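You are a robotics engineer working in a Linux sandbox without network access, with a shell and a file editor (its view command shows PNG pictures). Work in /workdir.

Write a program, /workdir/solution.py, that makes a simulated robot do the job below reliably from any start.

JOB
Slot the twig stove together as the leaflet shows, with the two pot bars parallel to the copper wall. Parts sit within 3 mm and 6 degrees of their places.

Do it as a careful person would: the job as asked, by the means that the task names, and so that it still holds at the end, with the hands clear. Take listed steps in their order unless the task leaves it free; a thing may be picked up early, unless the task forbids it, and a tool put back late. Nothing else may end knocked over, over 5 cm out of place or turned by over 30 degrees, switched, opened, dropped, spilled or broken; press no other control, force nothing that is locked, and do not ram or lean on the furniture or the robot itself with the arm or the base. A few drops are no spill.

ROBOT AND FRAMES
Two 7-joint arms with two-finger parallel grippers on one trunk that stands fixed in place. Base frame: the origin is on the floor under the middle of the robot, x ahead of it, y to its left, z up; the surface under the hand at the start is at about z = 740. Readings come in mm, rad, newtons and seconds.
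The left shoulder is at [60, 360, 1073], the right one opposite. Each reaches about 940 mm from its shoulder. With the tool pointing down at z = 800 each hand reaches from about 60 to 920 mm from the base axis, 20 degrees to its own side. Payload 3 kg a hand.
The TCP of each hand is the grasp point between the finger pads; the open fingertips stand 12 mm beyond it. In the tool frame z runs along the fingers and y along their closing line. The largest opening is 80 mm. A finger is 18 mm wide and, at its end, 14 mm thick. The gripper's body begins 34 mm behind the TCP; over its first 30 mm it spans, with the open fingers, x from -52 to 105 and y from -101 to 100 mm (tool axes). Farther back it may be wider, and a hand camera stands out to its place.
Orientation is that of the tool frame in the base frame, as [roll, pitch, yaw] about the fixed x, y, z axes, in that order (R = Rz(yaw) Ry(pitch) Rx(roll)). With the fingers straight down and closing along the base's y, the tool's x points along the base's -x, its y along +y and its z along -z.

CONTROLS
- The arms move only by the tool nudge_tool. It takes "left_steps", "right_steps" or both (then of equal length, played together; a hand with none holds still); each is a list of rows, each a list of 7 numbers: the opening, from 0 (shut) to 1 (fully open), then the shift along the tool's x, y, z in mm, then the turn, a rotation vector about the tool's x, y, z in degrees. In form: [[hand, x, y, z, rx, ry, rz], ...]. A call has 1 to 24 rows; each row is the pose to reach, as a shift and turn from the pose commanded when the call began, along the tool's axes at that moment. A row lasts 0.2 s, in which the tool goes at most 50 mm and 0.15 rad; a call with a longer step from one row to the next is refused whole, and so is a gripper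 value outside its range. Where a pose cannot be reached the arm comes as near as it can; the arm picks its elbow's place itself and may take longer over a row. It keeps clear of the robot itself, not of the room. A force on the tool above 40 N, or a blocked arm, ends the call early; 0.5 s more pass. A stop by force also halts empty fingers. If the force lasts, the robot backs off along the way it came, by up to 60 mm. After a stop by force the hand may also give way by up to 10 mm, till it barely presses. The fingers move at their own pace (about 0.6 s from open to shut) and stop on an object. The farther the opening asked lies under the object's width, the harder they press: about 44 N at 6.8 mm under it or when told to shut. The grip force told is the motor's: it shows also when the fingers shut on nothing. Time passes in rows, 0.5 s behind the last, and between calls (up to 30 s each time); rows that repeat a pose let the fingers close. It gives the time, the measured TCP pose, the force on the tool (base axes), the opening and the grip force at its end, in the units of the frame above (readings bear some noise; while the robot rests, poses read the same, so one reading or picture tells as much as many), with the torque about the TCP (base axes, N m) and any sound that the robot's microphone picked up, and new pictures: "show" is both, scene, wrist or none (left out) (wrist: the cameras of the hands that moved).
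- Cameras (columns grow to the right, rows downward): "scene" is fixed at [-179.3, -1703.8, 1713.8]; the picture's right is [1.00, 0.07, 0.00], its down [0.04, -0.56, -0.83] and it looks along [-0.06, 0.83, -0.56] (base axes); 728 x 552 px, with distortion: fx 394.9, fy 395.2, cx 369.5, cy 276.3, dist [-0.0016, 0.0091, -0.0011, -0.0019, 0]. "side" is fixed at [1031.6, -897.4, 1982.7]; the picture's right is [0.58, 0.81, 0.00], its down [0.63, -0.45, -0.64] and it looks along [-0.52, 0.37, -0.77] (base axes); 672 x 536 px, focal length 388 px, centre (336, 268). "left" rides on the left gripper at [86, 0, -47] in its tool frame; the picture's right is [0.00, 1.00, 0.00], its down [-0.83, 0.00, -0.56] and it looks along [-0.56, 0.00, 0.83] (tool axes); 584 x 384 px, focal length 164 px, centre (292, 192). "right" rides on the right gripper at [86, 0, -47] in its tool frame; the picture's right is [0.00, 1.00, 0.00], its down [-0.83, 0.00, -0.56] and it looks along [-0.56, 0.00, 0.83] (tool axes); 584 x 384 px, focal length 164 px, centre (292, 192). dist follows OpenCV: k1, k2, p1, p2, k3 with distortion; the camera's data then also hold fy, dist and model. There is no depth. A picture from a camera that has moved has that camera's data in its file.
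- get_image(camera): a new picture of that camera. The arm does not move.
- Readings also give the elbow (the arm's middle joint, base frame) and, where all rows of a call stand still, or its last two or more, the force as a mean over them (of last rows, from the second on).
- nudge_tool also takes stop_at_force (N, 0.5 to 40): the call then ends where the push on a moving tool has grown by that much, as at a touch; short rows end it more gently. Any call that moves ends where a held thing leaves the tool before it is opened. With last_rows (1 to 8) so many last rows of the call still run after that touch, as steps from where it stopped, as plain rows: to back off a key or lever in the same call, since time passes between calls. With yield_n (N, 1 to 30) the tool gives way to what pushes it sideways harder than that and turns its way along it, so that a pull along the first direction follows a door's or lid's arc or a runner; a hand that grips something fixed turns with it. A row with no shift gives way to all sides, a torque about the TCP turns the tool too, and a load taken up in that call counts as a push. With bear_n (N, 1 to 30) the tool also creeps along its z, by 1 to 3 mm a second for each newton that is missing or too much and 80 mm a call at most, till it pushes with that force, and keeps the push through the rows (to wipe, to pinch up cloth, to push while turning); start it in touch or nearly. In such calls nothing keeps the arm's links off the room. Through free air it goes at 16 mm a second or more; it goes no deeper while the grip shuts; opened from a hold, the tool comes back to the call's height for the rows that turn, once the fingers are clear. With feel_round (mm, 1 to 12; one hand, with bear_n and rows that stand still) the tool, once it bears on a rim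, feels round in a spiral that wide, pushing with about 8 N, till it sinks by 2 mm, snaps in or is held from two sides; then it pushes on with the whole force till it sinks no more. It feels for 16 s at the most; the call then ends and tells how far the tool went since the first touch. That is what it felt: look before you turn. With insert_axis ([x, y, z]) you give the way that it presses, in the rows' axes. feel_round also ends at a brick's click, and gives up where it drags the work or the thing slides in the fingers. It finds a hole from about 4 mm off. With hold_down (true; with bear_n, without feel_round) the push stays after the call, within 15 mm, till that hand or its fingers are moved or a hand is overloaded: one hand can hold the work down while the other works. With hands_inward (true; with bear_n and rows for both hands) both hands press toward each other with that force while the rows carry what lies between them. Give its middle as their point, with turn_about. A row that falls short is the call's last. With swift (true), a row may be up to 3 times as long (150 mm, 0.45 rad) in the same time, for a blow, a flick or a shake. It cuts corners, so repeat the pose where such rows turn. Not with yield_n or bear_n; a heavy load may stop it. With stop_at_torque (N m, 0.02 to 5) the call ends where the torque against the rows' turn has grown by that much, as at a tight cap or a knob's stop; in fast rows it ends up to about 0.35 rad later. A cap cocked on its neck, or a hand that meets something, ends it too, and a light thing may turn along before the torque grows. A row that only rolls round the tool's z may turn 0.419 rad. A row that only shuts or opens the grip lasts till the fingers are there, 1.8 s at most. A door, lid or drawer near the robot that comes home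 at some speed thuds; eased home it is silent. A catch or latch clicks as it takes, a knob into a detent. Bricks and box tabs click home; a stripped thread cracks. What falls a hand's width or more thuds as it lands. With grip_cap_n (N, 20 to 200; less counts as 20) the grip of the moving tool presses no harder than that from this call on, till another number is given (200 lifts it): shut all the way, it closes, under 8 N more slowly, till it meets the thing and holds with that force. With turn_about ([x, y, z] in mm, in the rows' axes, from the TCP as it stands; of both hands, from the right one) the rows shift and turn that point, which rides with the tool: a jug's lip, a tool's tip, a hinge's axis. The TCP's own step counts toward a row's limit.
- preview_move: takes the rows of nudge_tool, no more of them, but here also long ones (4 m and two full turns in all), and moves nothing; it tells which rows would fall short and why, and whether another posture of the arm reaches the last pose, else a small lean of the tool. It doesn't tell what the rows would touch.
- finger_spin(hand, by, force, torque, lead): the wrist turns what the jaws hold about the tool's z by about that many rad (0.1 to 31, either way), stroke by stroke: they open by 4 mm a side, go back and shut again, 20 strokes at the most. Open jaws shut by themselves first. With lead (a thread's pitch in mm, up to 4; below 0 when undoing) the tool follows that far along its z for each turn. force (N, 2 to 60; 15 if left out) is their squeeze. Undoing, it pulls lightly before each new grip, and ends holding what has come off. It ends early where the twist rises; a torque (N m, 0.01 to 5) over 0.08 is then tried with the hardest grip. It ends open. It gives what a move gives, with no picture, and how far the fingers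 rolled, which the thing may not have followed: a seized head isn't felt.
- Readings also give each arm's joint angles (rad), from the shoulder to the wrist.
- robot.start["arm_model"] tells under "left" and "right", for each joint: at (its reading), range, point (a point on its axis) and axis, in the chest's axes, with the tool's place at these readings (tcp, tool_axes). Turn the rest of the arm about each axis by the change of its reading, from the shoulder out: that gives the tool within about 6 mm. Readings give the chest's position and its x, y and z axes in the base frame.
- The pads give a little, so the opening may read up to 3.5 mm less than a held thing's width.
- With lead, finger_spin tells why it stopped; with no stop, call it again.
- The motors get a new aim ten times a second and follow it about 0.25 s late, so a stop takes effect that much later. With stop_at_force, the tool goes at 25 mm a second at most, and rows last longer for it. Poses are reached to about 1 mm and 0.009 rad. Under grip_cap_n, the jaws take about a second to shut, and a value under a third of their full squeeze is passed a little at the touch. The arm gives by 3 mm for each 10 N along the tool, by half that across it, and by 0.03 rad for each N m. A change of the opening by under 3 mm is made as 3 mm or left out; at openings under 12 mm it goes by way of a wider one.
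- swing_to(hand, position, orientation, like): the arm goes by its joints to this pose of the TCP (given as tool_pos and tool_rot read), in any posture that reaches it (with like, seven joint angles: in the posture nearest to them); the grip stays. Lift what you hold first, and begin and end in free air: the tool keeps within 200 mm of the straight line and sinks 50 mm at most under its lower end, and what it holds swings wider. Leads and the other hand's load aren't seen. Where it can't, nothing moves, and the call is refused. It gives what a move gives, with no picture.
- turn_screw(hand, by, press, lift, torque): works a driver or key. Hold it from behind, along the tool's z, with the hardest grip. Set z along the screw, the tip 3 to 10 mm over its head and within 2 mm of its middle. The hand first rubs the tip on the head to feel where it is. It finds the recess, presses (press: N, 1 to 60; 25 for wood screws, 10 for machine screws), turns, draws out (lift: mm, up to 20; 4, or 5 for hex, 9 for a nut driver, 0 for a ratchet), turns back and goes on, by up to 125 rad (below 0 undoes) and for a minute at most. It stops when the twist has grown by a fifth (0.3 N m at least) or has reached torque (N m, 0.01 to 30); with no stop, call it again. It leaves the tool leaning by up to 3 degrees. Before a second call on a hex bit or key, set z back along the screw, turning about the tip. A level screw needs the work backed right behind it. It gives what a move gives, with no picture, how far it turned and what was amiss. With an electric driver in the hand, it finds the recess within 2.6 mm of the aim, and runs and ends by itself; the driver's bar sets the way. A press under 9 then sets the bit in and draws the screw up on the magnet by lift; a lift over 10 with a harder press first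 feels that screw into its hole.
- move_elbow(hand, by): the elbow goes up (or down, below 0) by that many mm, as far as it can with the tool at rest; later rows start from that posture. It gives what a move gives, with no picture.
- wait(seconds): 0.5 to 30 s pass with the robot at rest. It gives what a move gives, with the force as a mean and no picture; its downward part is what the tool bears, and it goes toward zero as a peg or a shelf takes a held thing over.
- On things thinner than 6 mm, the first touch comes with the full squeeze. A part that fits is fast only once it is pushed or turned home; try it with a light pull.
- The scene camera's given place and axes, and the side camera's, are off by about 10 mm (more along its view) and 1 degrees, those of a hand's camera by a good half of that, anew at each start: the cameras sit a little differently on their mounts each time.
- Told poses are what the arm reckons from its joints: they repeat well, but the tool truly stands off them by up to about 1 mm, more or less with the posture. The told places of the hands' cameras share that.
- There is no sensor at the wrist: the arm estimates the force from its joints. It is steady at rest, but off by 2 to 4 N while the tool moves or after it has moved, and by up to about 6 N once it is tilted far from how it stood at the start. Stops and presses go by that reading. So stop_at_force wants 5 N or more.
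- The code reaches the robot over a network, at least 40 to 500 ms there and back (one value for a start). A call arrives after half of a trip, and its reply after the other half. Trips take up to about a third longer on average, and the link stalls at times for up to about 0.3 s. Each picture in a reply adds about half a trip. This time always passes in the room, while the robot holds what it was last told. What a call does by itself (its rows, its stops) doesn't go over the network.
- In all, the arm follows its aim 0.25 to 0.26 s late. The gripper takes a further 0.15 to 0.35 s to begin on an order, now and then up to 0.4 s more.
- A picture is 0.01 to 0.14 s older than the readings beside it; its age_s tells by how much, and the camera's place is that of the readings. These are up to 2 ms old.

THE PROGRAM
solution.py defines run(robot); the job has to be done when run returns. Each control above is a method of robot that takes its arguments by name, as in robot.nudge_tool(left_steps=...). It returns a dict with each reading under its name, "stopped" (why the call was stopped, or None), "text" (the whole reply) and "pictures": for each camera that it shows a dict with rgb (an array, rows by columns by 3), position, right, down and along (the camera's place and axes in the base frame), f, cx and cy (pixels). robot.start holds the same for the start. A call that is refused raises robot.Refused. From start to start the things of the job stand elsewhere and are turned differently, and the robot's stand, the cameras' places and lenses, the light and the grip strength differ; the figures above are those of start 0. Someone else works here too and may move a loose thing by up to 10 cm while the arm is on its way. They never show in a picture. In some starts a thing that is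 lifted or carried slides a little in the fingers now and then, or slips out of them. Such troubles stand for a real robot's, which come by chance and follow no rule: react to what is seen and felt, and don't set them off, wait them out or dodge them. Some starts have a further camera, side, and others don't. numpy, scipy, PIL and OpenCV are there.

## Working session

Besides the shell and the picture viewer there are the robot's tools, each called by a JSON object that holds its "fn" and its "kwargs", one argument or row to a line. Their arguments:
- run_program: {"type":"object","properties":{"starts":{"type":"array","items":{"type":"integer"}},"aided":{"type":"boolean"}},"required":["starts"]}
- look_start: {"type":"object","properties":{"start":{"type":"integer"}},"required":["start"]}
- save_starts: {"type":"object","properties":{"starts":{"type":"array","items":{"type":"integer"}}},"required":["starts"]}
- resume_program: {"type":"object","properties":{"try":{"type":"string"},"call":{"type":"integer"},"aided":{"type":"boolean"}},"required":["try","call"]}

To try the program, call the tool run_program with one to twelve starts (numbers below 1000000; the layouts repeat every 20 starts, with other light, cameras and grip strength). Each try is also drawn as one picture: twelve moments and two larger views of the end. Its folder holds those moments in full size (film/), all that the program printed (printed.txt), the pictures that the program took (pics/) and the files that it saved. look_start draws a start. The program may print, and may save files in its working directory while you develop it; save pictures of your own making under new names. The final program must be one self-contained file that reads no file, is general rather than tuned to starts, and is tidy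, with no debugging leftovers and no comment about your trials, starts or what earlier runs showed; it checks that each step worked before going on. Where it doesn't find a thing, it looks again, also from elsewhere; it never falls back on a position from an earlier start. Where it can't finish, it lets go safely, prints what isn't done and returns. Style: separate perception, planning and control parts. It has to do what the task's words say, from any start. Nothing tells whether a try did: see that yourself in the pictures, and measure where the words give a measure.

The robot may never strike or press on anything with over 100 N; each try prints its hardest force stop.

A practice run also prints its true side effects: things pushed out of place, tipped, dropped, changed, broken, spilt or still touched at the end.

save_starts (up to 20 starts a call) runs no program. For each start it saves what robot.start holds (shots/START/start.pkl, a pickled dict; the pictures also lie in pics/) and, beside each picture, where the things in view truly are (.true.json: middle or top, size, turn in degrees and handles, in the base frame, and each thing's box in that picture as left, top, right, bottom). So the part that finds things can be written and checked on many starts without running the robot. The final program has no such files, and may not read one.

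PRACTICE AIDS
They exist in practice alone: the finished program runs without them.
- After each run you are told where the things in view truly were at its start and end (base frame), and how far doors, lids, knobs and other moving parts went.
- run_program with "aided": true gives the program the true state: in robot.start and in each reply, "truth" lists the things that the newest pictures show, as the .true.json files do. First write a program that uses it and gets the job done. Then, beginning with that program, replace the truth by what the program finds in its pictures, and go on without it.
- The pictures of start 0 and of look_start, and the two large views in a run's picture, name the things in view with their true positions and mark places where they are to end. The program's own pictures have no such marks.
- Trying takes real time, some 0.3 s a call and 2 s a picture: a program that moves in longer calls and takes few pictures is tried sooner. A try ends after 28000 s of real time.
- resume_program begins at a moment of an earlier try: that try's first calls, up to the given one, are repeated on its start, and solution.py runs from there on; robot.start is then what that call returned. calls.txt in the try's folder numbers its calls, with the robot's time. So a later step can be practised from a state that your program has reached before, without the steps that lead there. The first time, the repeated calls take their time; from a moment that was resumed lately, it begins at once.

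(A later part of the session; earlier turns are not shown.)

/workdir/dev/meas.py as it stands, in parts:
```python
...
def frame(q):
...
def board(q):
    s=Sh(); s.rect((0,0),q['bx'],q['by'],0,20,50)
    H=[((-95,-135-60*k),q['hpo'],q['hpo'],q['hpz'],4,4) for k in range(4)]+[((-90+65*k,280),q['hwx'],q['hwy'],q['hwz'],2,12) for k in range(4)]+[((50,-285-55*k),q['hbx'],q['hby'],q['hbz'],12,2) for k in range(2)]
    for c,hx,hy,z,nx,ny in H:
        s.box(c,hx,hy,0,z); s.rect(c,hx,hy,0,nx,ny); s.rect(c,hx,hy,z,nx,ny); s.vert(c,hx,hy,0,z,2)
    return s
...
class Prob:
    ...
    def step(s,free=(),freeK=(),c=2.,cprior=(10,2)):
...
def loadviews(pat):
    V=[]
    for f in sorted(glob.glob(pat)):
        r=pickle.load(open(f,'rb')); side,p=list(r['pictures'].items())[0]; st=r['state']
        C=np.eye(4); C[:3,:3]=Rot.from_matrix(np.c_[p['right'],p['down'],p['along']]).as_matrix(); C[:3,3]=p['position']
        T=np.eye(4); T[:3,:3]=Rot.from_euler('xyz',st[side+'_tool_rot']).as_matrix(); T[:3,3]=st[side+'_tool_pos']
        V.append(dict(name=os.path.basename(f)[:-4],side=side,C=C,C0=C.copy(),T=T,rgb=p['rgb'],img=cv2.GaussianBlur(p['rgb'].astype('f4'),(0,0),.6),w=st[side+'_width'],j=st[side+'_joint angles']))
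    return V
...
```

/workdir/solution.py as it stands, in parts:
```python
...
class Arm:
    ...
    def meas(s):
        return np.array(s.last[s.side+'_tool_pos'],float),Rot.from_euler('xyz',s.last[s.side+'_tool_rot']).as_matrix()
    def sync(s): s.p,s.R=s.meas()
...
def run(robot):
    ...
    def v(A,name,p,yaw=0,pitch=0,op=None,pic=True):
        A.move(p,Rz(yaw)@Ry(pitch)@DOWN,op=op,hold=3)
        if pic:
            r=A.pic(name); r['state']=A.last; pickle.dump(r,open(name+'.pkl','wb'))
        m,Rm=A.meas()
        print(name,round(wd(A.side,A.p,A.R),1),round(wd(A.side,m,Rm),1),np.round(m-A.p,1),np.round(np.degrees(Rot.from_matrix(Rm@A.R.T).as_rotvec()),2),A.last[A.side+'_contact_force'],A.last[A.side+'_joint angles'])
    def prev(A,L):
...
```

View /workdir/tmp/a.png

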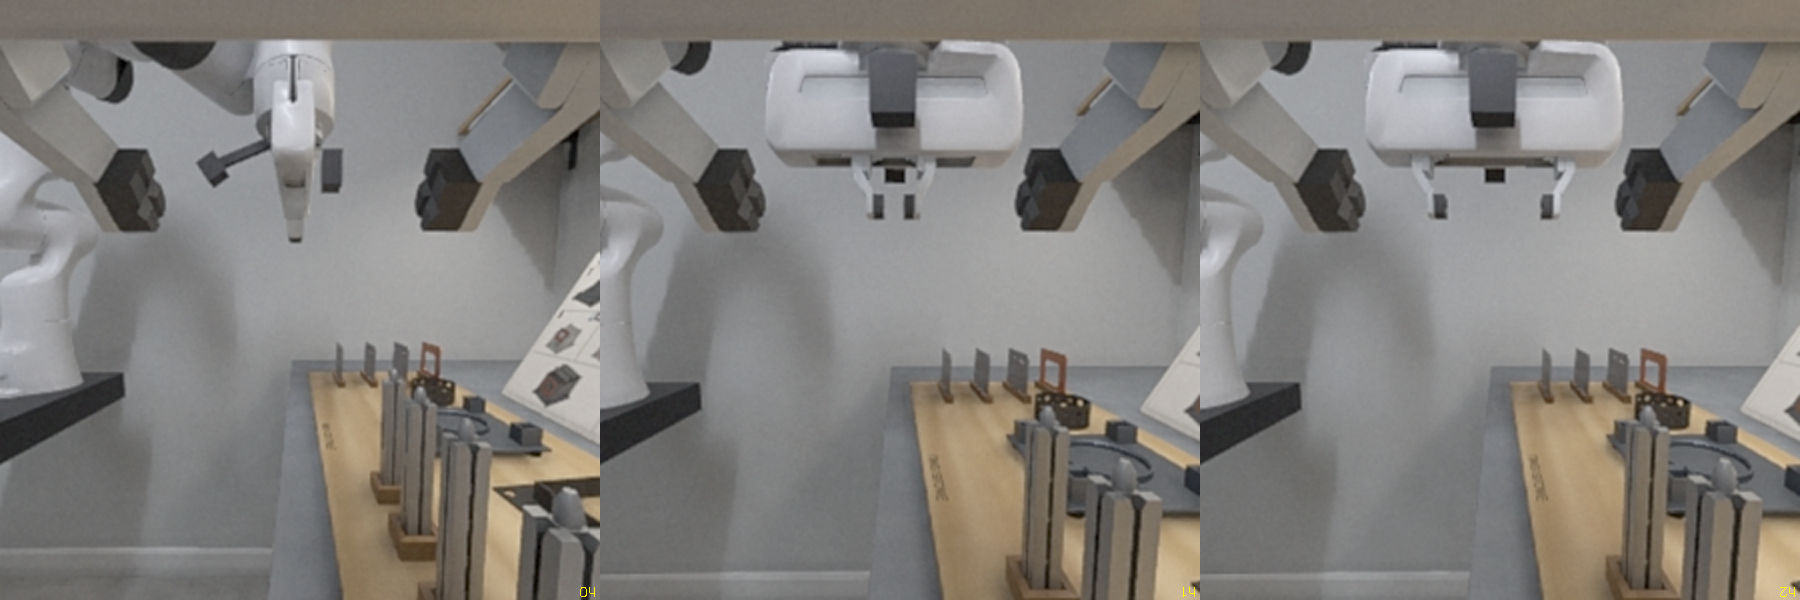

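```bash
cd /workdir; mkdir -p src; cat > src/10_model.py <<'E'
"""Slots the twig stove together with the two arms.

The steps are the leaflet's: fire basket, four posts, three vented walls, the
copper wall, the top frame and the two pot bars.  The file has five parts:
the model (shapes of the kit and of the hands), perception (fits these shapes
to the hand cameras' pictures), planning (grasps and clear paths), control
(arm moves) and the job itself.  Lengths are in mm and angles in degrees.
"""
import itertools
from dataclasses import dataclass, field

import cv2
import numpy as np
from scipy.spatial import cKDTree
from scipy.spatial.transform import Rotation


# =============================================================================
# Model: geometry helpers
# =============================================================================

X, Y, Z = np.eye(3)
SIGNS = (-1, 1)
CORNERS = tuple(itertools.product(SIGNS, SIGNS))


def turn(vector):
    """Rotation matrix of a rotation vector."""
    return cv2.Rodrigues(np.radians(np.asarray(vector, float)))[0]


def turn_vector(matrix):
    return Rotation.from_matrix(matrix).as_rotvec(degrees=True)


def compose(place, rotation):
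    result = np.eye(4)
    result[:3, :3], result[:3, 3] = rotation, place
    return result


def pose(place=(0, 0, 0), vector=(0, 0, 0)):
    return compose(place, turn(vector))


def inverse(a):
    return compose(-a[:3, 3] @ a[:3, :3], a[:3, :3].T)


def apply(a, points):
    return np.asarray(points, float) @ a[:3, :3].T + a[:3, 3]


def shifted(a, by):
    return compose(a[:3, 3] + by, a[:3, :3])


def as_pose(six):
    return pose(six[:3], six[3:])


def as_six(a):
    return np.r_[a[:3, 3], turn_vector(a[:3, :3])]


def distance(a, b):
    """How far two poses are apart: (mm, degrees)."""
    cosine = (np.sum(a[:3, :3] * b[:3, :3]) - 1) / 2
    return np.linalg.norm(a[:3, 3] - b[:3, 3]), np.degrees(np.arccos(np.clip(cosine, -1, 1)))


def unit(vector):
    return vector / max(np.linalg.norm(vector), 1e-9)


def heading(vector):
    return np.degrees(np.arctan2(vector[1], vector[0]))


def swing(a, b):
    """Rotation vector of the least turn that takes direction a to direction b."""
    axis = np.cross(a, b)
    return unit(axis) * np.degrees(np.arctan2(np.linalg.norm(axis), a @ b))


class Boxes:
    """A set of oriented boxes, which stands for solid things."""

    def __init__(self, centres=(), axes=(), halves=()):
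        self.centres = np.reshape(centres, (-1, 3)).astype(float)
        self.axes = np.reshape(axes, (-1, 3, 3)).astype(float)
        self.halves = np.reshape(halves, (-1, 3)).astype(float)

    @classmethod
    def spanning(cls, *ranges):
        """Upright boxes, each given as (x0, x1, y0, y1, z0, z1)."""
        ends = np.reshape(ranges, (-1, 3, 2))
        return cls(ends.mean(2), [np.eye(3)] * len(ends), np.ptp(ends, axis=2) / 2)

    def __add__(self, other):
        return Boxes(np.r_[self.centres, other.centres], np.r_[self.axes, other.axes],
                     np.r_[self.halves, other.halves])

    def at(self, a):
        return Boxes(apply(a, self.centres), a[:3, :3] @ self.axes, self.halves)

    def reach(self):
        """Half the extent of each box along the base axes."""
        return np.einsum("nij,nj->ni", abs(self.axes), self.halves)

    def lowest(self):
        return (self.centres - self.reach())[:, 2].min()

    def gap(self, other, enough=50.0):
        """Least distance to the other set (a lower bound; below 0 if they overlap)."""
        apart = abs(self.centres[:, None] - other.centres) - self.reach()[:, None] - other.reach()
        i, j = np.nonzero(apart.max(2) < enough)
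        if not len(i):
            return enough
        a, b = self.axes[i].transpose(0, 2, 1), other.axes[j].transpose(0, 2, 1)
        crossed = np.cross(a[:, :, None], b[:, None]).reshape(-1, 9, 3)
        size = np.linalg.norm(crossed, axis=2, keepdims=True)
        ways = np.concatenate([a, b, np.where(size > 1e-3, crossed / (size + 1e-12), a[:, :1])], 1)
        gaps = (abs(ways @ (self.centres[i] - other.centres[j])[..., None])
                - abs(ways @ self.axes[i]) @ self.halves[i][..., None]
                - abs(ways @ other.axes[j]) @ other.halves[j][..., None])
        return min(enough, gaps.max(1).min())

    def hide(self, eye, points, grow=-0.15):
        """Which of the points cannot be seen from the eye."""
        hidden = np.zeros(len(points), bool)
        rays = points - eye
        lengths = np.linalg.norm(rays, axis=1)
        for centre, axes, half in zip(self.centres, self.axes, self.halves + grow):
            offset = centre - eye
            near = np.flatnonzero((offset @ offset - (rays @ offset / lengths) ** 2 < half @ half) & ~hidden)
            ways = rays[near] @ axes + 1e-9
            a, b = (offset @ axes - half) / ways, (offset @ axes + half) / ways
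            enter, leave = np.minimum(a, b).max(1), np.maximum(a, b).min(1)
            hidden[near] = (enter < leave) & (enter < 1) & (leave > 0)
        return hidden


E
cat > src/20_shapes.py <<'E'
# =============================================================================
# Model: the kit and the hands
# =============================================================================

PITCH = 54.0          # from the stove's middle to a post, along each side
PLATE_TOP = 12.0      # heights on the stove, from under the pan's feet
SOCKET_TOP = 32.0
POST_LENGTH = 102.0   # without its pin
WALL_HEIGHT = 81.4
COLLAR_TOP = 18.5     # heights on the frame
NOTCH_FLOOR = 6.5
NOTCH_OFFSET = 22.0
BOARD_THICKNESS = 9.0
TABLE_HEIGHT = 740.0


class Shape:
    """A kind of part: its solid, points along its edges, and the turns that leave it alike.

    Its origin is in the middle of its underside, as it stands in the stove.
    """

    def __init__(self, name, turns):
        self.name = name
        self.alike = [pose(vector=Z * 360 * k / turns) for k in range(turns)]
        self.solid = Boxes()
        self.points = np.zeros((0, 3))
        self.tangents = np.zeros((0, 3))

    def block(self, *ranges):
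        self.solid += Boxes.spanning(ranges)

    def tube(self, x, y, outer, inner, z0, z1):
        (ox, oy), (ix, iy) = np.broadcast_to(outer, 2), np.broadcast_to(inner, 2)
        for s in SIGNS:
            self.block(x + s * ix, x + s * ox, y - oy, y + oy, z0, z1)
            self.block(x - ox, x + ox, y + s * iy, y + s * oy, z0, z1)

    def round_tube(self, outer, inner, z0, z1, staves=16):
        half = inner * np.pi / staves
        for k in range(staves):
            stave = Boxes.spanning((inner - 0.3, outer - 0.6, -half, half, z0, z1))
            self.solid += stave.at(pose(vector=Z * 360 * k / staves))

    def add_edge(self, points, tangents):
        self.points = np.r_[self.points, points]
        self.tangents = np.r_[self.tangents, np.broadcast_to(tangents, points.shape)]

    def line(self, a, b, spacing=4.0):
        way = np.subtract(b, a)
        count = max(1, round(np.linalg.norm(way) / spacing))
        self.add_edge(a + np.outer((np.arange(count) + 0.75) / (count + 0.5), way), unit(way))

    def rectangle(self, x, y, z, half, spacing=4.0):
        hx, hy = np.broadcast_to(half, 2)
        for s in SIGNS:
            self.line((x - hx, y + s * hy, z), (x + hx, y + s * hy, z), spacing)
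            self.line((x + s * hx, y - hy, z), (x + s * hx, y + hy, z), spacing)

    def uprights(self, x, y, z0, z1, half):
        hx, hy = np.broadcast_to(half, 2)
        for i, j in CORNERS:
            self.line((x + i * hx, y + j * hy, z0), (x + i * hx, y + j * hy, z1))

    def circle(self, centre, radius, count, u=X, v=Y):
        angles = np.arange(count) * 2 * np.pi / count
        cos, sin = np.cos(angles)[:, None], np.sin(angles)[:, None]
        self.add_edge(centre + radius * (cos * u + sin * v), cos * v - sin * u)


def make_pan():
    shape = Shape("ash pan", 4)
    shape.block(-71, 71, -71, 71, 0, PLATE_TOP - 0.8)
    shape.rectangle(0, 0, PLATE_TOP - 0.8, 72)
    for x, y in np.multiply(CORNERS, PITCH):
        shape.tube(x, y, 11.3, 9.7, PLATE_TOP - 1, SOCKET_TOP)
        shape.uprights(x, y, PLATE_TOP, SOCKET_TOP, 11.3)
        for z, half in ((SOCKET_TOP, 11.3), (SOCKET_TOP, 9.7), (PLATE_TOP, 11.3)):
            shape.rectangle(x, y, z, half, 5)
    shape.round_tube(39, 37, PLATE_TOP - 1, 16)
    for radius, z in itertools.product((39, 37), (PLATE_TOP, 16)):
        shape.circle(Z * z, radius, 32)
    return shape


def make_basket():
    shape = Shape("fire basket", 24)
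    shape.round_tube(36, 34.4, 0, 34)
    for yaw in (0, 30, 60):
        shape.solid += Boxes.spanning((-25, 25, -25, 25, 0, 2)).at(pose(vector=Z * yaw))
    for radius, z in ((36, 34), (34.4, 34), (36, 0)):
        shape.circle(Z * z, radius, 48)
    return shape


def make_post():
    shape = Shape("corner post", 4)
    shape.block(-8, 8, -8, 8, 0, POST_LENGTH)
    shape.block(-3.3, 3.3, -3.3, 3.3, POST_LENGTH, POST_LENGTH + 8)
    shape.uprights(0, 0, 4, POST_LENGTH, 8)
    shape.circle(Z * (POST_LENGTH + 10), 1.5, 8)
    for face, s in itertools.product(shape.alike, SIGNS):
        shape.line(*apply(face, [(8, s * 1.3, 6), (8, s * 1.3, 92)]), 10)
        shape.line(*apply(face, [(8, s * 2.85, POST_LENGTH), (8, s * 8, POST_LENGTH)]), 2.5)
        shape.line(*apply(face, [(8, s * 2.85, POST_LENGTH), (4, s * 2.85, POST_LENGTH)]))
    return shape


def make_plate(name, half_length, half_thickness, height):
    shape = Shape(name, 2)
    shape.block(-half_length, half_length, -half_thickness, half_thickness, 0, height)
    shape.uprights(0, 0, 4, height - 4, (half_length, half_thickness))
    for y, z in itertools.product((-half_thickness, half_thickness), (0, height)):
        shape.line((4 - half_length, y, z), (half_length - 4, y, z))
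    return shape


def make_vented_wall():
    shape = make_plate("vented wall", 49.5, 1, WALL_HEIGHT)
    for x, y, z in itertools.product(range(-30, 31, 15), SIGNS, (14, WALL_HEIGHT - 14)):
        shape.circle(np.array([x, y, z]), 3.3, 6, X, Z)
    return shape


def make_copper_wall():
    shape = make_plate("copper wall", 49.5, 1, WALL_HEIGHT)
    middle = WALL_HEIGHT / 2
    for y, s in CORNERS:
        shape.line((-18, y, middle + 21 * s), (18, y, middle + 21 * s))
        shape.line((27 * s, y, middle - 13), (27 * s, y, middle + 13))
    return shape


def make_frame():
    """The pot bars lie along its x, in the notches of the collar."""
    shape = Shape("top frame", 2)
    shape.tube(0, 0, 64, 40, 0, 2.4)
    shape.tube(0, 0, 42.5, 40, 0, NOTCH_FLOOR)
    for z, half, spacing in ((2.4, 64, 5), (0, 64, 5), (0, 40, 5), (2.4, 42.5, 8)):
        shape.rectangle(0, 0, z, half, spacing)
    near, far = NOTCH_OFFSET - 2.6, NOTCH_OFFSET + 2.6
    for s in SIGNS:
        shape.block(-42.5, 42.5, s * 40, s * 42.5, 0, COLLAR_TOP)
        for y0, y1 in ((-42.5, -far), (-near, near), (far, 42.5)):
            shape.block(s * 40, s * 42.5, y0, y1, 0, COLLAR_TOP)
            for half in (40, 42.5):
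                shape.line((s * half, y0 + 2, COLLAR_TOP), (s * half, y1 - 2, COLLAR_TOP), 5)
        for half in (40, 42.5):
            shape.line((-half, s * half, COLLAR_TOP), (half, s * half, COLLAR_TOP), 5)
    for i, j in CORNERS:
        shape.circle(np.array([i * PITCH, j * PITCH, 1.2]), 4.2, 10)
    return shape


PAN, BASKET, POST, FRAME = make_pan(), make_basket(), make_post(), make_frame()
VENTED_WALL, COPPER_WALL = make_vented_wall(), make_copper_wall()
BAR = make_plate("pot bar", 58, 2, 24)

# The board's holders: the kind of part that each takes, and that part's pose on the board.
HOLDERS = ([(POST, pose((-95, -135 - 60 * k, 0))) for k in range(4)]
           + [(VENTED_WALL if k < 3 else COPPER_WALL, pose((-90 + 65 * k, 280, 0), -90 * Z)) for k in range(4)]
           + [(BAR, pose((50, -285 - 55 * k, 0))) for k in range(2)])


def make_board():
    """Its origin is on its top; its x points away from the robot."""
    shape = Shape("board", 1)
    shape.rectangle(0, 0, 0, (149.5, 379.5), 12)
    for kind, place in HOLDERS:
        x, y = place[:2, 3]
        half, height = {POST: ((15, 15), 14), BAR: ((65.5, 8.3), 8)}.get(kind, ((7.4, 57), 14))
        shape.tube(x, y, half, np.subtract(half, 5), 0, height)
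        for z in (0, height):
            shape.rectangle(x, y, z, half, 8)
    return shape


BOARD = make_board()

# The room that the leaflet may take up behind the board, in the board's frame.
BEHIND_BOARD = Boxes.spanning((0, 200, -360, 360, 0, 310)).at(pose((165, 0, -BOARD_THICKNESS), 25 * Y))

# The hand in its tool frame: body, back, camera, the camera's stalk and wrist.
HAND_BODY = Boxes.spanning((-23, 23, -101, 101, -64, -35), (-32, 32, -104, 104, -108, -64),
                           (-52, -23, -17, 17, -82, -35))
HAND_CAMERA = Boxes.spanning((72, 108, -15, 15, -74, -34), (50, 72, -9, 9, -80, -58), (23, 50, -9, 9, -92, -68))
WRIST = Boxes.spanning((-46, 46, -46, 46, -265, -108))
CAMERA_MOUNT = compose((86, 0, -47), turn(-34.25 * Y) @ turn(90 * Z))
FULL_OPENING = 80.0
SHOULDERS = {"left": np.array([60.0, 360.0, 1073.0]), "right": np.array([60.0, -360.0, 1073.0])}
OTHER = {"left": "right", "right": "left"}


def fingers(opening):
    y = opening / 2
    return Boxes.spanning(*[(-9, 9, s * y, s * (y + 14), -10, 11) for s in SIGNS],
                          *[(-11, 11, s * (y + 4), s * (y + 26), -36, -10) for s in SIGNS])


def hand_solid(opening):
    return fingers(opening) + HAND_BODY + HAND_CAMERA + WRIST


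@dataclass(eq=False)
class Seat:
    """A part's place on the stove."""
    shape: Shape
    pose: np.ndarray    # in the pan's frame, whose x points away from the robot
    depth: float        # from where the part first meets the stove to where it rests


def leaflet_steps():
    """The seats, step by step.  The copper wall faces the robot and the bars run along it."""
    across = -90 * Z
    top = PLATE_TOP + POST_LENGTH
    groove = top - SOCKET_TOP
    return [
        [Seat(BASKET, pose(Z * PLATE_TOP), 4)],
        [Seat(POST, pose((-i * PITCH, j * PITCH, PLATE_TOP)), SOCKET_TOP - PLATE_TOP) for i, j in CORNERS],
        [Seat(VENTED_WALL, pose((PITCH, 0, SOCKET_TOP), across), groove)]
        + [Seat(VENTED_WALL, pose((0, s * PITCH, SOCKET_TOP)), groove) for s in SIGNS],
        [Seat(COPPER_WALL, pose((-PITCH, 0, SOCKET_TOP), across), groove)],
        [Seat(FRAME, pose(Z * top, across), 10)],
        [Seat(BAR, pose((-s * NOTCH_OFFSET, 0, top + NOTCH_FLOOR), across), COLLAR_TOP - NOTCH_FLOOR) for s in SIGNS],
    ]


E
cat > dev/exp1.py <<'E'
import pickle
np.set_printoptions(precision=1,suppress=True,linewidth=200)
DOWN=np.diag([-1.,1,-1])
def stretch(side,T):
    v=T[:3,3]-207*T[:3,2]-SHOULDERS[side]; a=v@T[:3,2]
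    return np.hypot(a,np.sqrt(v@v-a*a)-88)
def split(side,T):
    lean=swing(-Z,T[:3,2]); yaw=heading(turn(-lean)@-T[:3,0])
    mid=heading(T[:3,3]-207*T[:3,2]-SHOULDERS[side])+(45 if side=='right' else -45)
    tw=(yaw-mid+180)%360-180
    return lean,mid+tw,tw
def between(side,a,b,mm,deg):
    (l0,y0,_),(l1,y1,_)=split(side,a),split(side,b)
    n=max(1,int(np.ceil(max(distance(a,b)[0]/mm,(abs(y1-y0)+np.linalg.norm(l1-l0))/deg))))
    return [compose(a[:3,3]+t*(b[:3,3]-a[:3,3]),turn(l0+t*(l1-l0))@turn(Z*(y0+t*(y1-y0)))@DOWN) for t in np.arange(1,n+1)/n]
class A:
    def __init__(s,robot,side): s.r=robot;s.side=side;s.last=robot.start;s.op=80
    @property
    def T(s): return compose(s.last[s.side+'_tool_pos'],Rotation.from_euler('xyz',s.last[s.side+'_tool_rot']).as_matrix())
    def move(s,*W,op=None,mm=35,hold=1,**kw):
        if op is not None: s.op=op
        P=[];a=s.T
        for b in W: P+=between(s.side,a,b,mm,7.5)+[b]*hold; a=b
        while P:
            ch,P=P[:22],P[22:]
            rows=[[s.op/80,*map(float,as_six(inverse(s.T)@p))] for p in ch]
            s.last=s.r.nudge_tool(**{s.side+'_steps':rows},**kw)
            ex=[k for k in s.last if not k.startswith(('left','right','chest')) and k not in('stopped','text','time_s','truth','pictures')]
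            if ex and not s.last['stopped']: print('   EXTRA',{k:s.last[k] for k in ex})
            if s.last['stopped']:
                print('   STOP',s.last['time_s'],s.last['stopped'][:110],[(k,s.last[k]) for k in ex if not k.startswith('stopped')]); return False
        return True
NAMES={'black fire basket':BASKET,'grooved corner post':POST,'vented stove wall':VENTED_WALL,'copper feed wall':COPPER_WALL,'black top frame':FRAME,'pot bar':BAR,'square ash pan':PAN,'twig stove board':BOARD}
def tpose(t):
    sh=NAMES[t['name']]; c=np.array(t['centre']); R=turn(Z*(t['yaw']+(90 if sh in(PAN,BOARD) else 0)))
    if sh is BASKET: R=turn(-Y*t['tilt'])
    T=compose(c-R[:,2]*t['size'][2]/2,R)
    if t['tilt']<3 and T[2,3]<752: T[2,3]=749
    return T
def grasps(sh):
    S={POST:[((0,0,88),y,34) for y in(0,90,180,270)],BASKET:[((0,0,24),y,80) for y in range(0,360,30)],BAR:[((u,0,23),y,16) for y in(0,180) for u in(0,-20,20)],
       FRAME:[(turn(Z*k)@[0,41.25,15],k+y,24) for k in(0,90,180,270) for y in(0,180)]}.get(sh,[((0,0,72),y,22) for y in(0,180)])
    return [(compose(np.array(p)+(Z*abs(t)/12 if sh is FRAME else 0),turn(Z*y)@turn(-Y*t)@DOWN),o,abs(t)+abs(p[0])*(sh is BAR)) for p,y,o in S for t in(0,10,-10,20,-20,30,-30,40,-40)]
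def run(robot):
    arms={s:A(robot,s) for s in SHOULDERS}
    things=[[NAMES[t['name']],tpose(t),False,t['name']] for t in robot.start['truth'] if t['name'] in NAMES]
    cw=[t for t in things if t[0] is COPPER_WALL][0][1][:3,3]
    things=[t for t in things if t[0] not in(PAN,BOARD)]
    pan=pose(cw-[80,280,0]); things+=[[PAN,pan,True,''],[BOARD,pose(cw-[105,280,0]),True,'']]
    park={s:compose((400,SHOULDERS[s][1]*1.2,1020),DOWN) for s in arms}
    for s in arms: arms[s].move(park[s])
    def tr(a,name,near,rep=None):
        c=[t for t in (rep or a.last)['truth'] if t['name']==name]
        if not c: return None
        return min(c,key=lambda t:np.linalg.norm(np.array(t['centre'])-near))
    lastside=None
    for seat in sum(leaflet_steps(),[]):
        sh=seat.shape; C=[]
        for th in things:
            if th[0] is not sh or th[2]: continue
            for side in arms:
                for G,o,cost in grasps(sh):
                    pk=th[1]@G
                    if stretch(side,pk)>712 or abs(split(side,pk)[2])>145: continue
                    for al in sh.alike:
                        pl=pan@seat.pose@al@G; st=max(stretch(side,pl),stretch(side,pk),stretch(side,shifted(pl,Z*seat.depth)))
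                        if st>716 or abs(split(side,pl)[2])>145: continue
                        C.append((cost+max(0,st-670)*.8+st*.02+.03*(abs(split(side,pk)[1])+abs(split(side,pl)[1])),side,th,G,o,pk,pl))
        C.sort(key=lambda c:c[0])
        for c,side,th,G,o,pk,pl in C:
            ob=sum((t[0].solid.at(t[1]) for t in things if t is not th),Boxes())
            if hand_solid(o).at(pk).gap(ob)>2 and hand_solid(14).at(pl).gap(ob)>-.5: break
        else: print('NO PLAN',sh.name,len(C)); continue
        a=arms[side]
        if lastside not in(None,side): arms[lastside].move(park[lastside])
        lastside=side
        print(sh.name,side,round(c),'lean',split(side,pk)[0],'t',a.last['time_s'])
        def up(T,z=990): return shifted(T,Z*(z-T[2,3]))
        a.move(up(pk),shifted(pk,Z*50),op=o,show='wrist')
        t=tr(a,th[3],th[1][:3,3])
        if t and distance(tpose(t),th[1])[0]>3:
            print('   MOVED',t,th[1][:3,3]); th[1]=tpose(t); pk=th[1]@G; a.move(shifted(pk,Z*50))
        a.move(pk,mm=20,hold=2); a.move(a.T,op=0,hold=2)
        def rep(tag):
            t=tr(a,th[3],a.T[:3,3])
            print('  ',tag,'w',a.last[side+'_width'],a.last[side+'_gripper_force'],'F',a.last[side+'_contact_force'],t and (apply(inverse(a.T),t['centre'])-apply(inverse(G),Z*t['size'][2]/2),t['centre'],t['yaw'],t['tilt']))
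            return t
        rep('grip')
        z=895+G[2,3]
        ok=a.move(up(pk,z),mm=25); rep('lift')
        ok=ok and a.move(up(pl,max(z,pl[2,3]+seat.depth+14)),shifted(pl,Z*(seat.depth+4)),mm=25,hold=2,show='wrist'); t=rep('hover')
        if not ok or a.last[side+'_width']<.3:
            print('   LOST',a.last['text'][-300:],a.T[:3,3]); r=robot.nudge_tool(left_steps=[[arms['left'].op/80,0,0,0,0,0,0]],right_steps=[[arms['right'].op/80,0,0,0,0,0,0]],show='both'); print('   ',tr(a,th[3],a.T[:3,3],r))
            th[2]=True; a.move(up(a.T),op=40); continue
        pickle.dump(a.last,open(f"hover_{int(a.last['time_s'])}.pkl",'wb'))
        p=tr(a,'square ash pan',pan[:3,3])
        if p and distance(tpose(p),pan)[0]>.9: print('   PAN',p); pan[:]=tpose(p)
        if t:
            e=((pan@seat.pose)[:3,3]-t['centre'])*[1,1,0]
            a.move(shifted(a.T,e))
        z0=pl[2,3]; a.move(up(a.T,z0-4),mm=10,stop_at_force=7); print('   dz',round(a.T[2,3]-z0,1)); rep('seat')
        a.move(a.T,op=min(80,a.last[side+'_width']+11),hold=2); a.move(up(a.T,970),mm=25)
        t=tr(a,th[3],(pan@seat.pose)[:3,3]+Z*30); print('   end',t and (np.array(t['centre'])-Z*t['size'][2]/2-(pan@seat.pose)[:3,3],t['yaw'],t['tilt']))
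        th[1]=pan@seat.pose; th[2]=True
E
cat src/10_model.py src/20_shapes.py dev/exp1.py > solution.py
```

```text
(no output)
```

{"fn": "run_program", "kwargs": {
  "starts": [6],
  "aided": true
}}

```text
start 6: the program ran to its end; ended at 290 s after 118 calls; force stops 0; side effects: none; picture: runs/005_start6/film.png
truly, at the start (base frame, mm): black fire basket middle [628.0, 181.0, 766.0], turned -102.0 degrees; grooved corner post middle [534.0, -105.0, 805.0], turned -90.0 degrees; grooved corner post middle [534.0, -165.0, 805.0], turned -90.0 degrees; grooved corner post middle [534.0, -225.0, 805.0], turned -90.0 degrees; grooved corner post middle [534.0, -285.0, 805.0], turned -90.0 degrees; vented stove wall middle [540.0, 310.0, 790.0], turned -90.0 degrees; vented stove wall middle [605.0, 310.0, 790.0], turned -90.0 degrees; vented stove wall middle [670.0, 310.0, 790.0], turned -90.0 degrees; copper feed wall middle [734.0, 310.0, 790.0], turned -90.0 degrees; black top frame middle [667.0, -139.0, 758.0], turned -81.0 degrees; pot bar middle [679.0, -255.0, 761.0], turned 0.0 degrees; pot bar middle [679.0, -310.0, 761.0], turned 0.0 degrees; square ash pan middle [654.0, 30.0, 765.0], turned -90.0 degrees; twig stove board middle [629.0, 30.0, 751.0], turned -90.0 degrees; twig stove leaflet middle [914.0, -75.0, 873.0], turned -87.0 degrees
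truly, at the end (base frame, mm): black fire basket middle [654.0, 30.0, 778.0], turned -162.0 degrees; grooved corner post middle [708.0, -24.0, 817.0], turned -90.0 degrees; grooved corner post middle [708.0, 84.0, 817.0], turned -90.0 degrees; grooved corner post middle [600.0, -24.0, 817.0], turned -90.0 degrees; grooved corner post middle [600.0, 84.0, 817.0], turned -90.0 degrees; vented stove wall middle [708.0, 29.0, 822.0], turned -90.0 degrees; vented stove wall middle [654.0, 84.0, 822.0], turned 0.0 degrees; vented stove wall middle [654.0, -24.0, 822.0], turned -180.0 degrees; copper feed wall middle [600.0, 30.0, 822.0], turned -90.0 degrees; black top frame middle [654.0, 30.0, 873.0], turned -90.0 degrees; pot bar middle [675.0, 30.0, 879.0], turned 90.0 degrees; pot bar middle [631.0, 30.0, 879.0], turned 90.0 degrees; square ash pan middle [654.0, 30.0, 765.0], turned -90.0 degrees; twig stove board middle [629.0, 30.0, 751.0], turned -90.0 degrees; twig stove leaflet middle [914.0, -75.0, 873.0], turned -87.0 degrees
  seat w 1.9 20.8 F [-1.2, -0.6, 0.0] (array([-0.9,  0.5,  0. ]), [655.0, 85.0, 822.0], 0.0, 0)
   end (array([1. , 0. , 0.5]), 0.0, 0)
copper wall left 17 lean [ 0. -0.  0.] t 202.9
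   grip w 1.9 20.4 F [-1.1, -0.3, 0.2] (array([-0.6,  0.1,  0. ]), [734.0, 310.0, 790.0], -90.0, 0)
   lift w 1.9 21.5 F [-1.5, 0.4, -2.1] (array([-0.3,  0.9,  0.6]), [735.0, 309.0, 935.0], -90.0, 0)
   hover w 1.9 21.1 F [-1.1, -0.2, -1.2] (array([-0.7,  0.2,  0.4]), [601.0, 29.0, 905.0], -90.0, 1)
   STOP 222.7 stopped in row 10 (left hand): the force on the tool changed by as much as was asked; the commanded pose now l []
   dz 0.7
   seat w 1.9 21.2 F [-1.5, -0.2, 0.4] (array([-0.8,  0.7,  0.2]), [601.0, 30.0, 822.0], -90.0, 0)
   end (array([1. , 0. , 0.5]), -90.0, 0)
top frame right 12 lean [ 0. -0.  0.] t 128.4
   grip w 2.4 20.9 F [-1.3, -0.9, 4.5] (array([0.1, 0.1, 1.1]), [667.0, -139.0, 758.0], -81.0, 0)
   lift w 2.4 20.8 F [1.2, -0.7, -2.5] (array([-0.3,  0.4,  1. ]), [667.0, -139.0, 902.0], -81.0, 0)
   hover w 2.4 21.2 F [0.3, -0.7, -1.4] (array([-0.2,  0.5,  0.5]), [654.0, 31.0, 887.0], -90.0, 0)
   STOP 246.3 stopped in row 3 (right hand): the force on the tool changed by as much as was asked; the commanded pose now l []
   dz 0.8
   seat w 2.4 21.0 F [0.5, -0.2, -1.2] (array([-0.7,  0.5,  0.5]), [655.0, 30.0, 873.0], -90.0, 0)
   end (array([ 1. ,  0. , -0.5]), -90.0, 0)
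pot bar right 16 lean [ 0. -0.  0.] t 249.5
   grip w 3.7 21.0 F [-1.1, -1.0, 0.8] (array([-0.5,  0.8,  0.7]), [679.0, -255.0, 761.0], 0.0, 0)
   lift w 3.7 20.9 F [1.0, -1.2, -0.4] (array([-0.6,  0.2,  0.8]), [679.0, -255.0, 906.0], 0.0, 1)
   hover w 3.6 20.8 F [-0.8, -1.3, -0.1] (array([-0.8,  0.7,  3.7]), [677.0, 31.0, 894.0], 89.0, 0)
   STOP 266.1 stopped in row 3 (right hand): the force on the tool changed by as much as was asked; the commanded pose now l []
   dz 0.6
   seat w 3.6 20.8 F [-0.6, -1.2, 1.9] (array([-1.2, -0. ,  4.1]), [677.0, 31.0, 878.0], 90.0, 0)
   end (array([ 0. ,  1. , -3.5]), 90.0, 0)
pot bar right 15 lean [ 0. -0.  0.] t 269.2
   grip w 3.7 20.5 F [0.3, -2.9, 0.4] (array([-0.4, -0.1,  0. ]), [679.0, -310.0, 761.0], 0.0, 1)
   lift w 3.7 21.4 F [1.0, 0.4, -0.9] (array([0.1, 0.3, 0.1]), [679.0, -310.0, 907.0], 0.0, 0)
   hover w 3.7 21.1 F [0.1, -0.4, 0.0] (array([-1.2,  0.9,  0.5]), [632.0, 31.0, 897.0], 90.0, 0)
   dz -2.8
   seat w 3.7 20.6 F [0.6, -0.2, -0.3] (array([-1.2,  0.7,  0.7]), [632.0, 30.0, 878.0], 90.0, 0)
   end (array([-1. ,  0. , -2.5]), 90.0, 0)
```

```bash
cd /workdir; head -c 7000 runs/005_start6/printed.txt | sed 's/array//g'
```

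```text
fire basket left 14 lean [ 0. -0.  0.] t 2.6
   grip w 71.8 20.7 F [-0.7, 1.2, -0.7] (([-0.5, -0.9,  0.1]), [629.0, 181.0, 766.0], -102.0, 0)
   lift w 71.8 21.2 F [-0.7, -0.1, -2.0] (([-0.5,  0.1,  0.3]), [628.0, 181.0, 912.0], -102.0, 1)
   hover w 71.8 21.0 F [-1.3, 0.3, -1.9] (([-0.4,  0.4,  0.3]), [655.0, 30.0, 786.0], -162.0, 0)
   STOP 22.8 stopped in row 3 (left hand): the force on the tool changed by as much as was asked; the commanded pose now li []
   dz 0.1
   seat w 71.8 21.4 F [-2.0, 0.5, -0.6] (([-0.3,  0.3,  0.1]), [654.0, 30.0, 778.0], -162.0, 0)
   end (([0., 0., 0.]), -162.0, 0)
corner post right 13 lean [ 0. -0.  0.] t 5.5
   grip w 15.9 20.8 F [0.5, -0.7, 1.6] (([-0.2, -0.2,  0.4]), [534.0, -105.0, 805.0], -90.0, 0)
   lift w 15.9 21.1 F [1.0, 1.2, -0.5] (([0.1, 0.3, 0. ]), [534.0, -105.0, 951.0], -90.0, 0)
   hover w 15.9 21.1 F [0.4, 0.4, -0.5] (([-0.3,  0.6,  0.3]), [708.0, -23.0, 840.0], -90.0, 0)
   STOP 47.6 stopped in row 4 (right hand): the force on the tool changed by as much as was asked; the commanded pose now l []
   dz 0.4
   seat w 15.9 20.7 F [-1.4, -1.1, 1.6] (([-0.1,  0.5,  0.4]), [708.0, -24.0, 817.0], -90.0, 0)
   end (([0., 0., 0.]), -90.0, 0)
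corner post left 12 lean [ 0. -0.  0.] t 30.8
   grip w 15.9 21.5 F [-0.4, 1.1, -0.1] (([-0.1, -0.1,  0.4]), [534.0, -165.0, 805.0], -90.0, 0)
   lift w 15.9 21.0 F [-2.1, 0.4, -2.3] (([ 0.3, -0.1, -0.2]), [534.0, -165.0, 951.0], -90.0, 0)
   hover w 15.9 20.7 F [-2.0, 0.3, -1.9] (([ 0.2, -0.2,  0.2]), [707.0, 84.0, 840.0], -90.0, 1)
   STOP 75.0 stopped in row 4 (left hand): the force on the tool changed by as much as was asked; the commanded pose now li []
   dz 0.4
   seat w 15.9 21.0 F [-1.4, 0.8, -0.6] (([ 0.2, -0.2,  0.4]), [708.0, 84.0, 817.0], -90.0, 0)
   end (([0., 0., 0.]), -90.0, 0)
corner post right 11 lean [ 0. -0.  0.] t 54.9
   grip w 15.9 21.3 F [-1.0, 0.3, 1.1] (([0.8, 0.5, 0.7]), [534.0, -225.0, 805.0], -90.0, 0)
   lift w 15.9 20.9 F [-1.4, -1.1, -1.2] (([1. , 0.9, 0.6]), [533.0, -224.0, 950.0], -90.0, 0)
   hover w 15.9 21.2 F [0.2, -0.3, -1.6] (([ 0.9, -0. ,  1. ]), [598.0, -24.0, 840.0], -90.0, 0)
   STOP 98.8 stopped in row 4 (right hand): the force on the tool changed by as much as was asked; the commanded pose now l []
   dz 0.7
   seat w 15.9 20.9 F [-0.3, -0.3, 1.3] (([1.1, 0.1, 0.7]), [600.0, -24.0, 817.0], -90.0, 0)
   end (([0., 0., 0.]), -90.0, 0)
corner post right 12 lean [ 0. -0.  0.] t 102.2
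   grip w 15.9 21.2 F [0.5, 0.6, 1.3] (([ 0.5, -0.1, -0.4]), [534.0, -285.0, 805.0], -90.0, 0)
   lift w 15.9 20.9 F [-1.1, -0.2, -1.3] (([ 0. , -0. , -0.5]), [534.0, -285.0, 952.0], -90.0, 0)
   hover w 15.9 20.7 F [-0.1, -1.0, -0.9] (([ 0.2,  0.2, -0.3]), [599.0, 84.0, 841.0], -90.0, 0)
   STOP 120.9 stopped in row 4 (right hand): the force on the tool changed by as much as was asked; the commanded pose now l []
   dz -0.4
   seat w 15.9 20.8 F [0.7, -1.1, 1.0] (([ 0.8, -0.2, -0.4]), [600.0, 84.0, 817.0], -90.0, 0)
   end (([0., 0., 0.]), -90.0, 0)
vented wall left 18 lean [ 0. -0.  0.] t 82.5
   grip w 1.9 20.6 F [-4.6, 0.3, 0.3] (([-0.3,  0.7, -0.4]), [540.0, 310.0, 790.0], -90.0, 1)
   lift w 1.9 21.0 F [-0.6, -0.6, -1.0] (([ 0.1,  0.3, -0.5]), [540.0, 310.0, 936.0], -90.0, 0)
   hover w 1.9 21.2 F [-0.8, 0.1, -1.2] (([0.1, 0.6, 0.2]), [709.0, 30.0, 908.0], -90.0, 0)
   STOP 148.7 stopped in row 11 (left hand): the force on the tool changed by as much as was asked; the commanded pose now l []
   dz -0.1
   seat w 1.9 21.0 F [-0.7, 0.2, 0.0] (([-1. ,  0.7, -0.6]), [708.0, 29.0, 822.0], -90.0, 0)
   end (([ 0. , -1. ,  0.5]), -90.0, 0)
vented wall left 15 lean [ 0. -0.  0.] t 152.2
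   grip w 1.9 21.0 F [-2.8, 0.0, 0.3] (([-0. , -0.7, -0.3]), [670.0, 310.0, 790.0], -90.0, 1)
   lift w 1.9 21.5 F [-1.3, 0.5, -1.8] (([-0.2, -0. ,  0.1]), [669.0, 310.0, 935.0], -90.0, 0)
   hover w 1.9 21.0 F [-1.1, 0.2, -1.3] (([-0.7, -0.2, -0.2]), [657.0, -24.0, 908.0], -180.0, 0)
   STOP 175.9 stopped in row 10 (left hand): the force on the tool changed by as much as was asked; the commanded pose now l []
   dz 0.3
   seat w 1.9 22.1 F [-0.8, 0.0, 0.1] (([-0.1, -0.2, -0.2]), [654.0, -24.0, 822.0], -180.0, 0)
   end (([0. , 0. , 0.5]), -180.0, 0)
vented wall left 14 lean [ 0. -0.  0.] t 179.2
   grip w 1.9 21.2 F [-3.0, 0.8, -0.4] (([-0.3,  0.7,  0.2]), [605.0, 310.0, 790.0], -90.0, 0)
   lift w 1.9 20.7 F [-0.5, -0.1, -1.1] (([-0.8,  0.2,  0.7]), [605.0, 309.0, 935.0], -90.0, 0)
   hover w 1.9 21.6 F [-1.5, 0.2, -1.2] (([-0.4, -0.2,  0.4]), [655.0, 84.0, 907.0], 0.0, 0)
   STOP 199.5 stopped in row 11 (left hand): the force on the tool changed by as much as was asked; the commanded pose now l []
   dz 0.5
   seat w 1.9 20.8 F [-1.2, -0.6, 0.0] (([-0.9,  0.5,  0. ]), [655.0, 85.0, 822.0], 0.0, 0)
   end (([1. , 0. , 0.5]), 0.0, 0)
copper wall left 17 lean [ 0. -0.  0.] t 202.9
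   grip w 1.9 20.4 F [-1.1, -0.3, 0.2] (([-0.6,  0.1,  0. ]), [734.0, 310.0, 790.0], -90.0, 0)
   lift w 1.9 21.5 F [-1.5, 0.4, -2.1] (([-0.3,  0.9,  0.6]), [735.0, 309.0, 935.0], -90.0, 0)
   hover w 1.9 21.1 F [-1.1, -0.2, -1.2] (([-0.7,  0.2,  0.4]), [601.0, 29.0, 905.0], -90.0, 1)
   STOP 222.7 stopped in row 10 (left hand): the force on the tool changed by as much as was asked; the commanded pose now l []
   dz 0.7
   seat w 1.9 21.2 F [-1.5, -0.2, 0.4] (([-0.8,  0.7,  0.2]), [601.0, 30.0, 822.0], -90.0, 0)
   end (([1. , 0. , 0.5]), -90.0, 0)
top frame right 12 lean [ 0. -0.  0.] t 128.4
   grip w 2.4 20.9 F [-1.3, -0.9, 4.5] (([0.1, 0.1, 1.1]), [667.0, -139.0, 758.0], -81.0, 0)
   lift w 2.4 20.8 F [1.2, -0.7, -2.5] (([-0.3,  0.4,  1. ]), [667.0, -139.0, 902.0], -81.0, 0)
   hover w 2.4 21.2 F [0.3, -0.7, -1.4] (([-0.2,  0.5,  0.5]), [654.0, 31.0, 887.0], -90.0, 0)
   STOP 246.3 stopped in row 3 (right hand): the force on the tool changed by as much as was asked; the commanded pose now l []
   dz 0.8
   seat w 2.4 21.0 F [0.5, -0.2, -1.2] (([-0.7,  0.5,  0.5]), [655.0, 30.0, 873.0], -90.0, 0)
   end (([ 1. ,  0. , -0.5]), -90.0, 0)
pot bar right 16 lean [ 0. -0.  0.] t 249.5
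   grip w 3.7 21.0 F [-1.1, -1.0, 0.8] (([-0.5,  0.8,  0.7]), [679.0, -255.0, 761.0], 0.0, 0)
   lift w 3.7 20.9 F [1.0, -1.2, -0.4] (([-0.6,  0.2,  0.8]), [679.0, -255.0, 906.0], 0.0, 1)
   hover w 3.6 20.8 F [-0.8, -1.3, -0.1] (([-0.8,  0.7,  3.7]), [677.0, 31.0, 894.0], 89.0, 0)
   STOP 266.1 stopped in row 3 (right hand): the force on the tool changed by as much as was asked; the commanded pose now l []
   dz 0.6
   seat w 3.6 20.8 F [-0.6, -1.2, 1.9] (([-1.2, -0. ,  4.1]), [677.0, 31.0, 878.0], 90.0, 0)
   end (([ 0. ,  1. , -3.5]), 90.0, 0)
pot bar right 15 lean [ 0. -0.  0.] t 269.2
   grip w 3.7 20.5 F [0.3, -2.9, 0.4] (([-0.4, -0.1,  0. ]), [679.0, 
```

```bash
cd /workdir; python3 - <<'E'
s=open('dev/exp1.py').read()
s=s.replace("""    for s in arms: arms[s].move(park[s])
""","""    cnt=[0]
    def save(tag,r,**kw):
        cnt[0]+=1; pickle.dump(dict(r,**kw),open(f"{cnt[0]:03d}_{tag}.pkl",'wb'))
    save('start',robot.start,things=[(t[0].name,t[1]) for t in things])
    for s in arms: arms[s].move(park[s])
    for s in arms:
        sg=1 if s=='right' else -1; az=heading(pan[:3,3]-SHOULDERS[s])
        for dy,pt,d in((0,35,170),(-55*sg,0,90),(75*sg,0,90)):
            R=turn(Z*(az+dy))@turn(-Y*pt)@DOWN; T=compose(pan[:3,3]+Z*200-turn(Z*(az+dy))@X*d-R@CAMERA_MOUNT[:3,3],R)
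            while stretch(s,T)>690: T=shifted(T,-turn(Z*az)@X*10)
            arms[s].move(T,hold=2,show='wrist'); save('cal',arms[s].last)
        arms[s].move(park[s])
    def station(s,work,target):
        C=[]; az=heading(target-SHOULDERS[s])
        for da in(-30,-15,0,15,30,45,-45):
            for D in(230,260,290,320,350):
                R=turn(Z*(az+da))@turn(-Y*30)@DOWN; u=turn(Z*(az+da))@X; c=target-u*D; c[2]=749+200
                T=compose(c-R@CAMERA_MOUNT[:3,3],R)
                if not 300<stretch(s,T)<690 or hand_solid(80).at(T).gap(hand_solid(20).at(work))<45: continue
                C.append((D+abs(da)*.5+150*(1-abs(u@work[:3,1])),len(C),T,D,da))
        return min(C)[2:] if C else (None,0,0)
""")
s=s.replace("""op=o,show='wrist')
""","""op=o,hold=2,show='wrist'); save('pre',a.last,shape=sh.name,P=th[1])
""")
s=s.replace("""mm=25,hold=2,show='wrist'); t=rep('hover')""","""mm=25,hold=2); t=rep('hover')""")
s=s.replace("""        pickle.dump(a.last,open(f"hover_{int(a.last['time_s'])}.pkl",'wb'))
""","""        b=arms[OTHER[side]]; S,D,da=station(b.side,a.T,(pan@seat.pose)[:3,3])
        if S is not None:
            b.move(S,op=80,mm=45,hold=2,show='wrist'); print('   obs',D,da,np.round(distance(b.T,S),1),b.last[b.side+'_joint angles']); r=b.last; a.last=r
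            g=robot.get_image(camera=side); r['pictures'].update(g['pictures']); r['truth']=r['truth']+[x for x in g['truth'] if x not in r['truth']]; save('hover',r,shape=sh.name,G=G,side=side,seat=seat.pose); t=rep('hove2')
            b.move(park[b.side],mm=45)
""")
s=s.replace("a.move(up(a.T,970),mm=25)\n","a.move(up(a.T,950),mm=25,hold=2,show='wrist'); save('after',a.last,shape=sh.name,seat=seat.pose)\n")
s=s.replace("print('   ',tr(a,th[3],a.T[:3,3],r))","print('   ',tr(a,th[3],a.T[:3,3],r)); save('lost',r)")
s=s.replace("C.append((cost+","C.append((cost+3*(side!=lastside)+")
s=s.replace("print('   STOP',s.last['time_s'],s.last['stopped'][:110],","print('   STOP',s.last['time_s'],s.last['stopped'][:(40 if 'as was asked' in s.last['stopped'] else 400)],")
open('dev/exp2.py','w').write(s)
E
sed -i 's/^NOTCH_FLOOR = 6.5/NOTCH_FLOOR = 6.5\nBAR_REST = 3.5/; s/top + NOTCH_FLOOR), across), COLLAR_TOP - NOTCH_FLOOR)/top + BAR_REST), across), COLLAR_TOP - BAR_REST)/' src/20_shapes.py
cat src/10_model.py src/20_shapes.py dev/exp2.py > solution.py; python3 -c "import solution"
```

```text
(no output)
```

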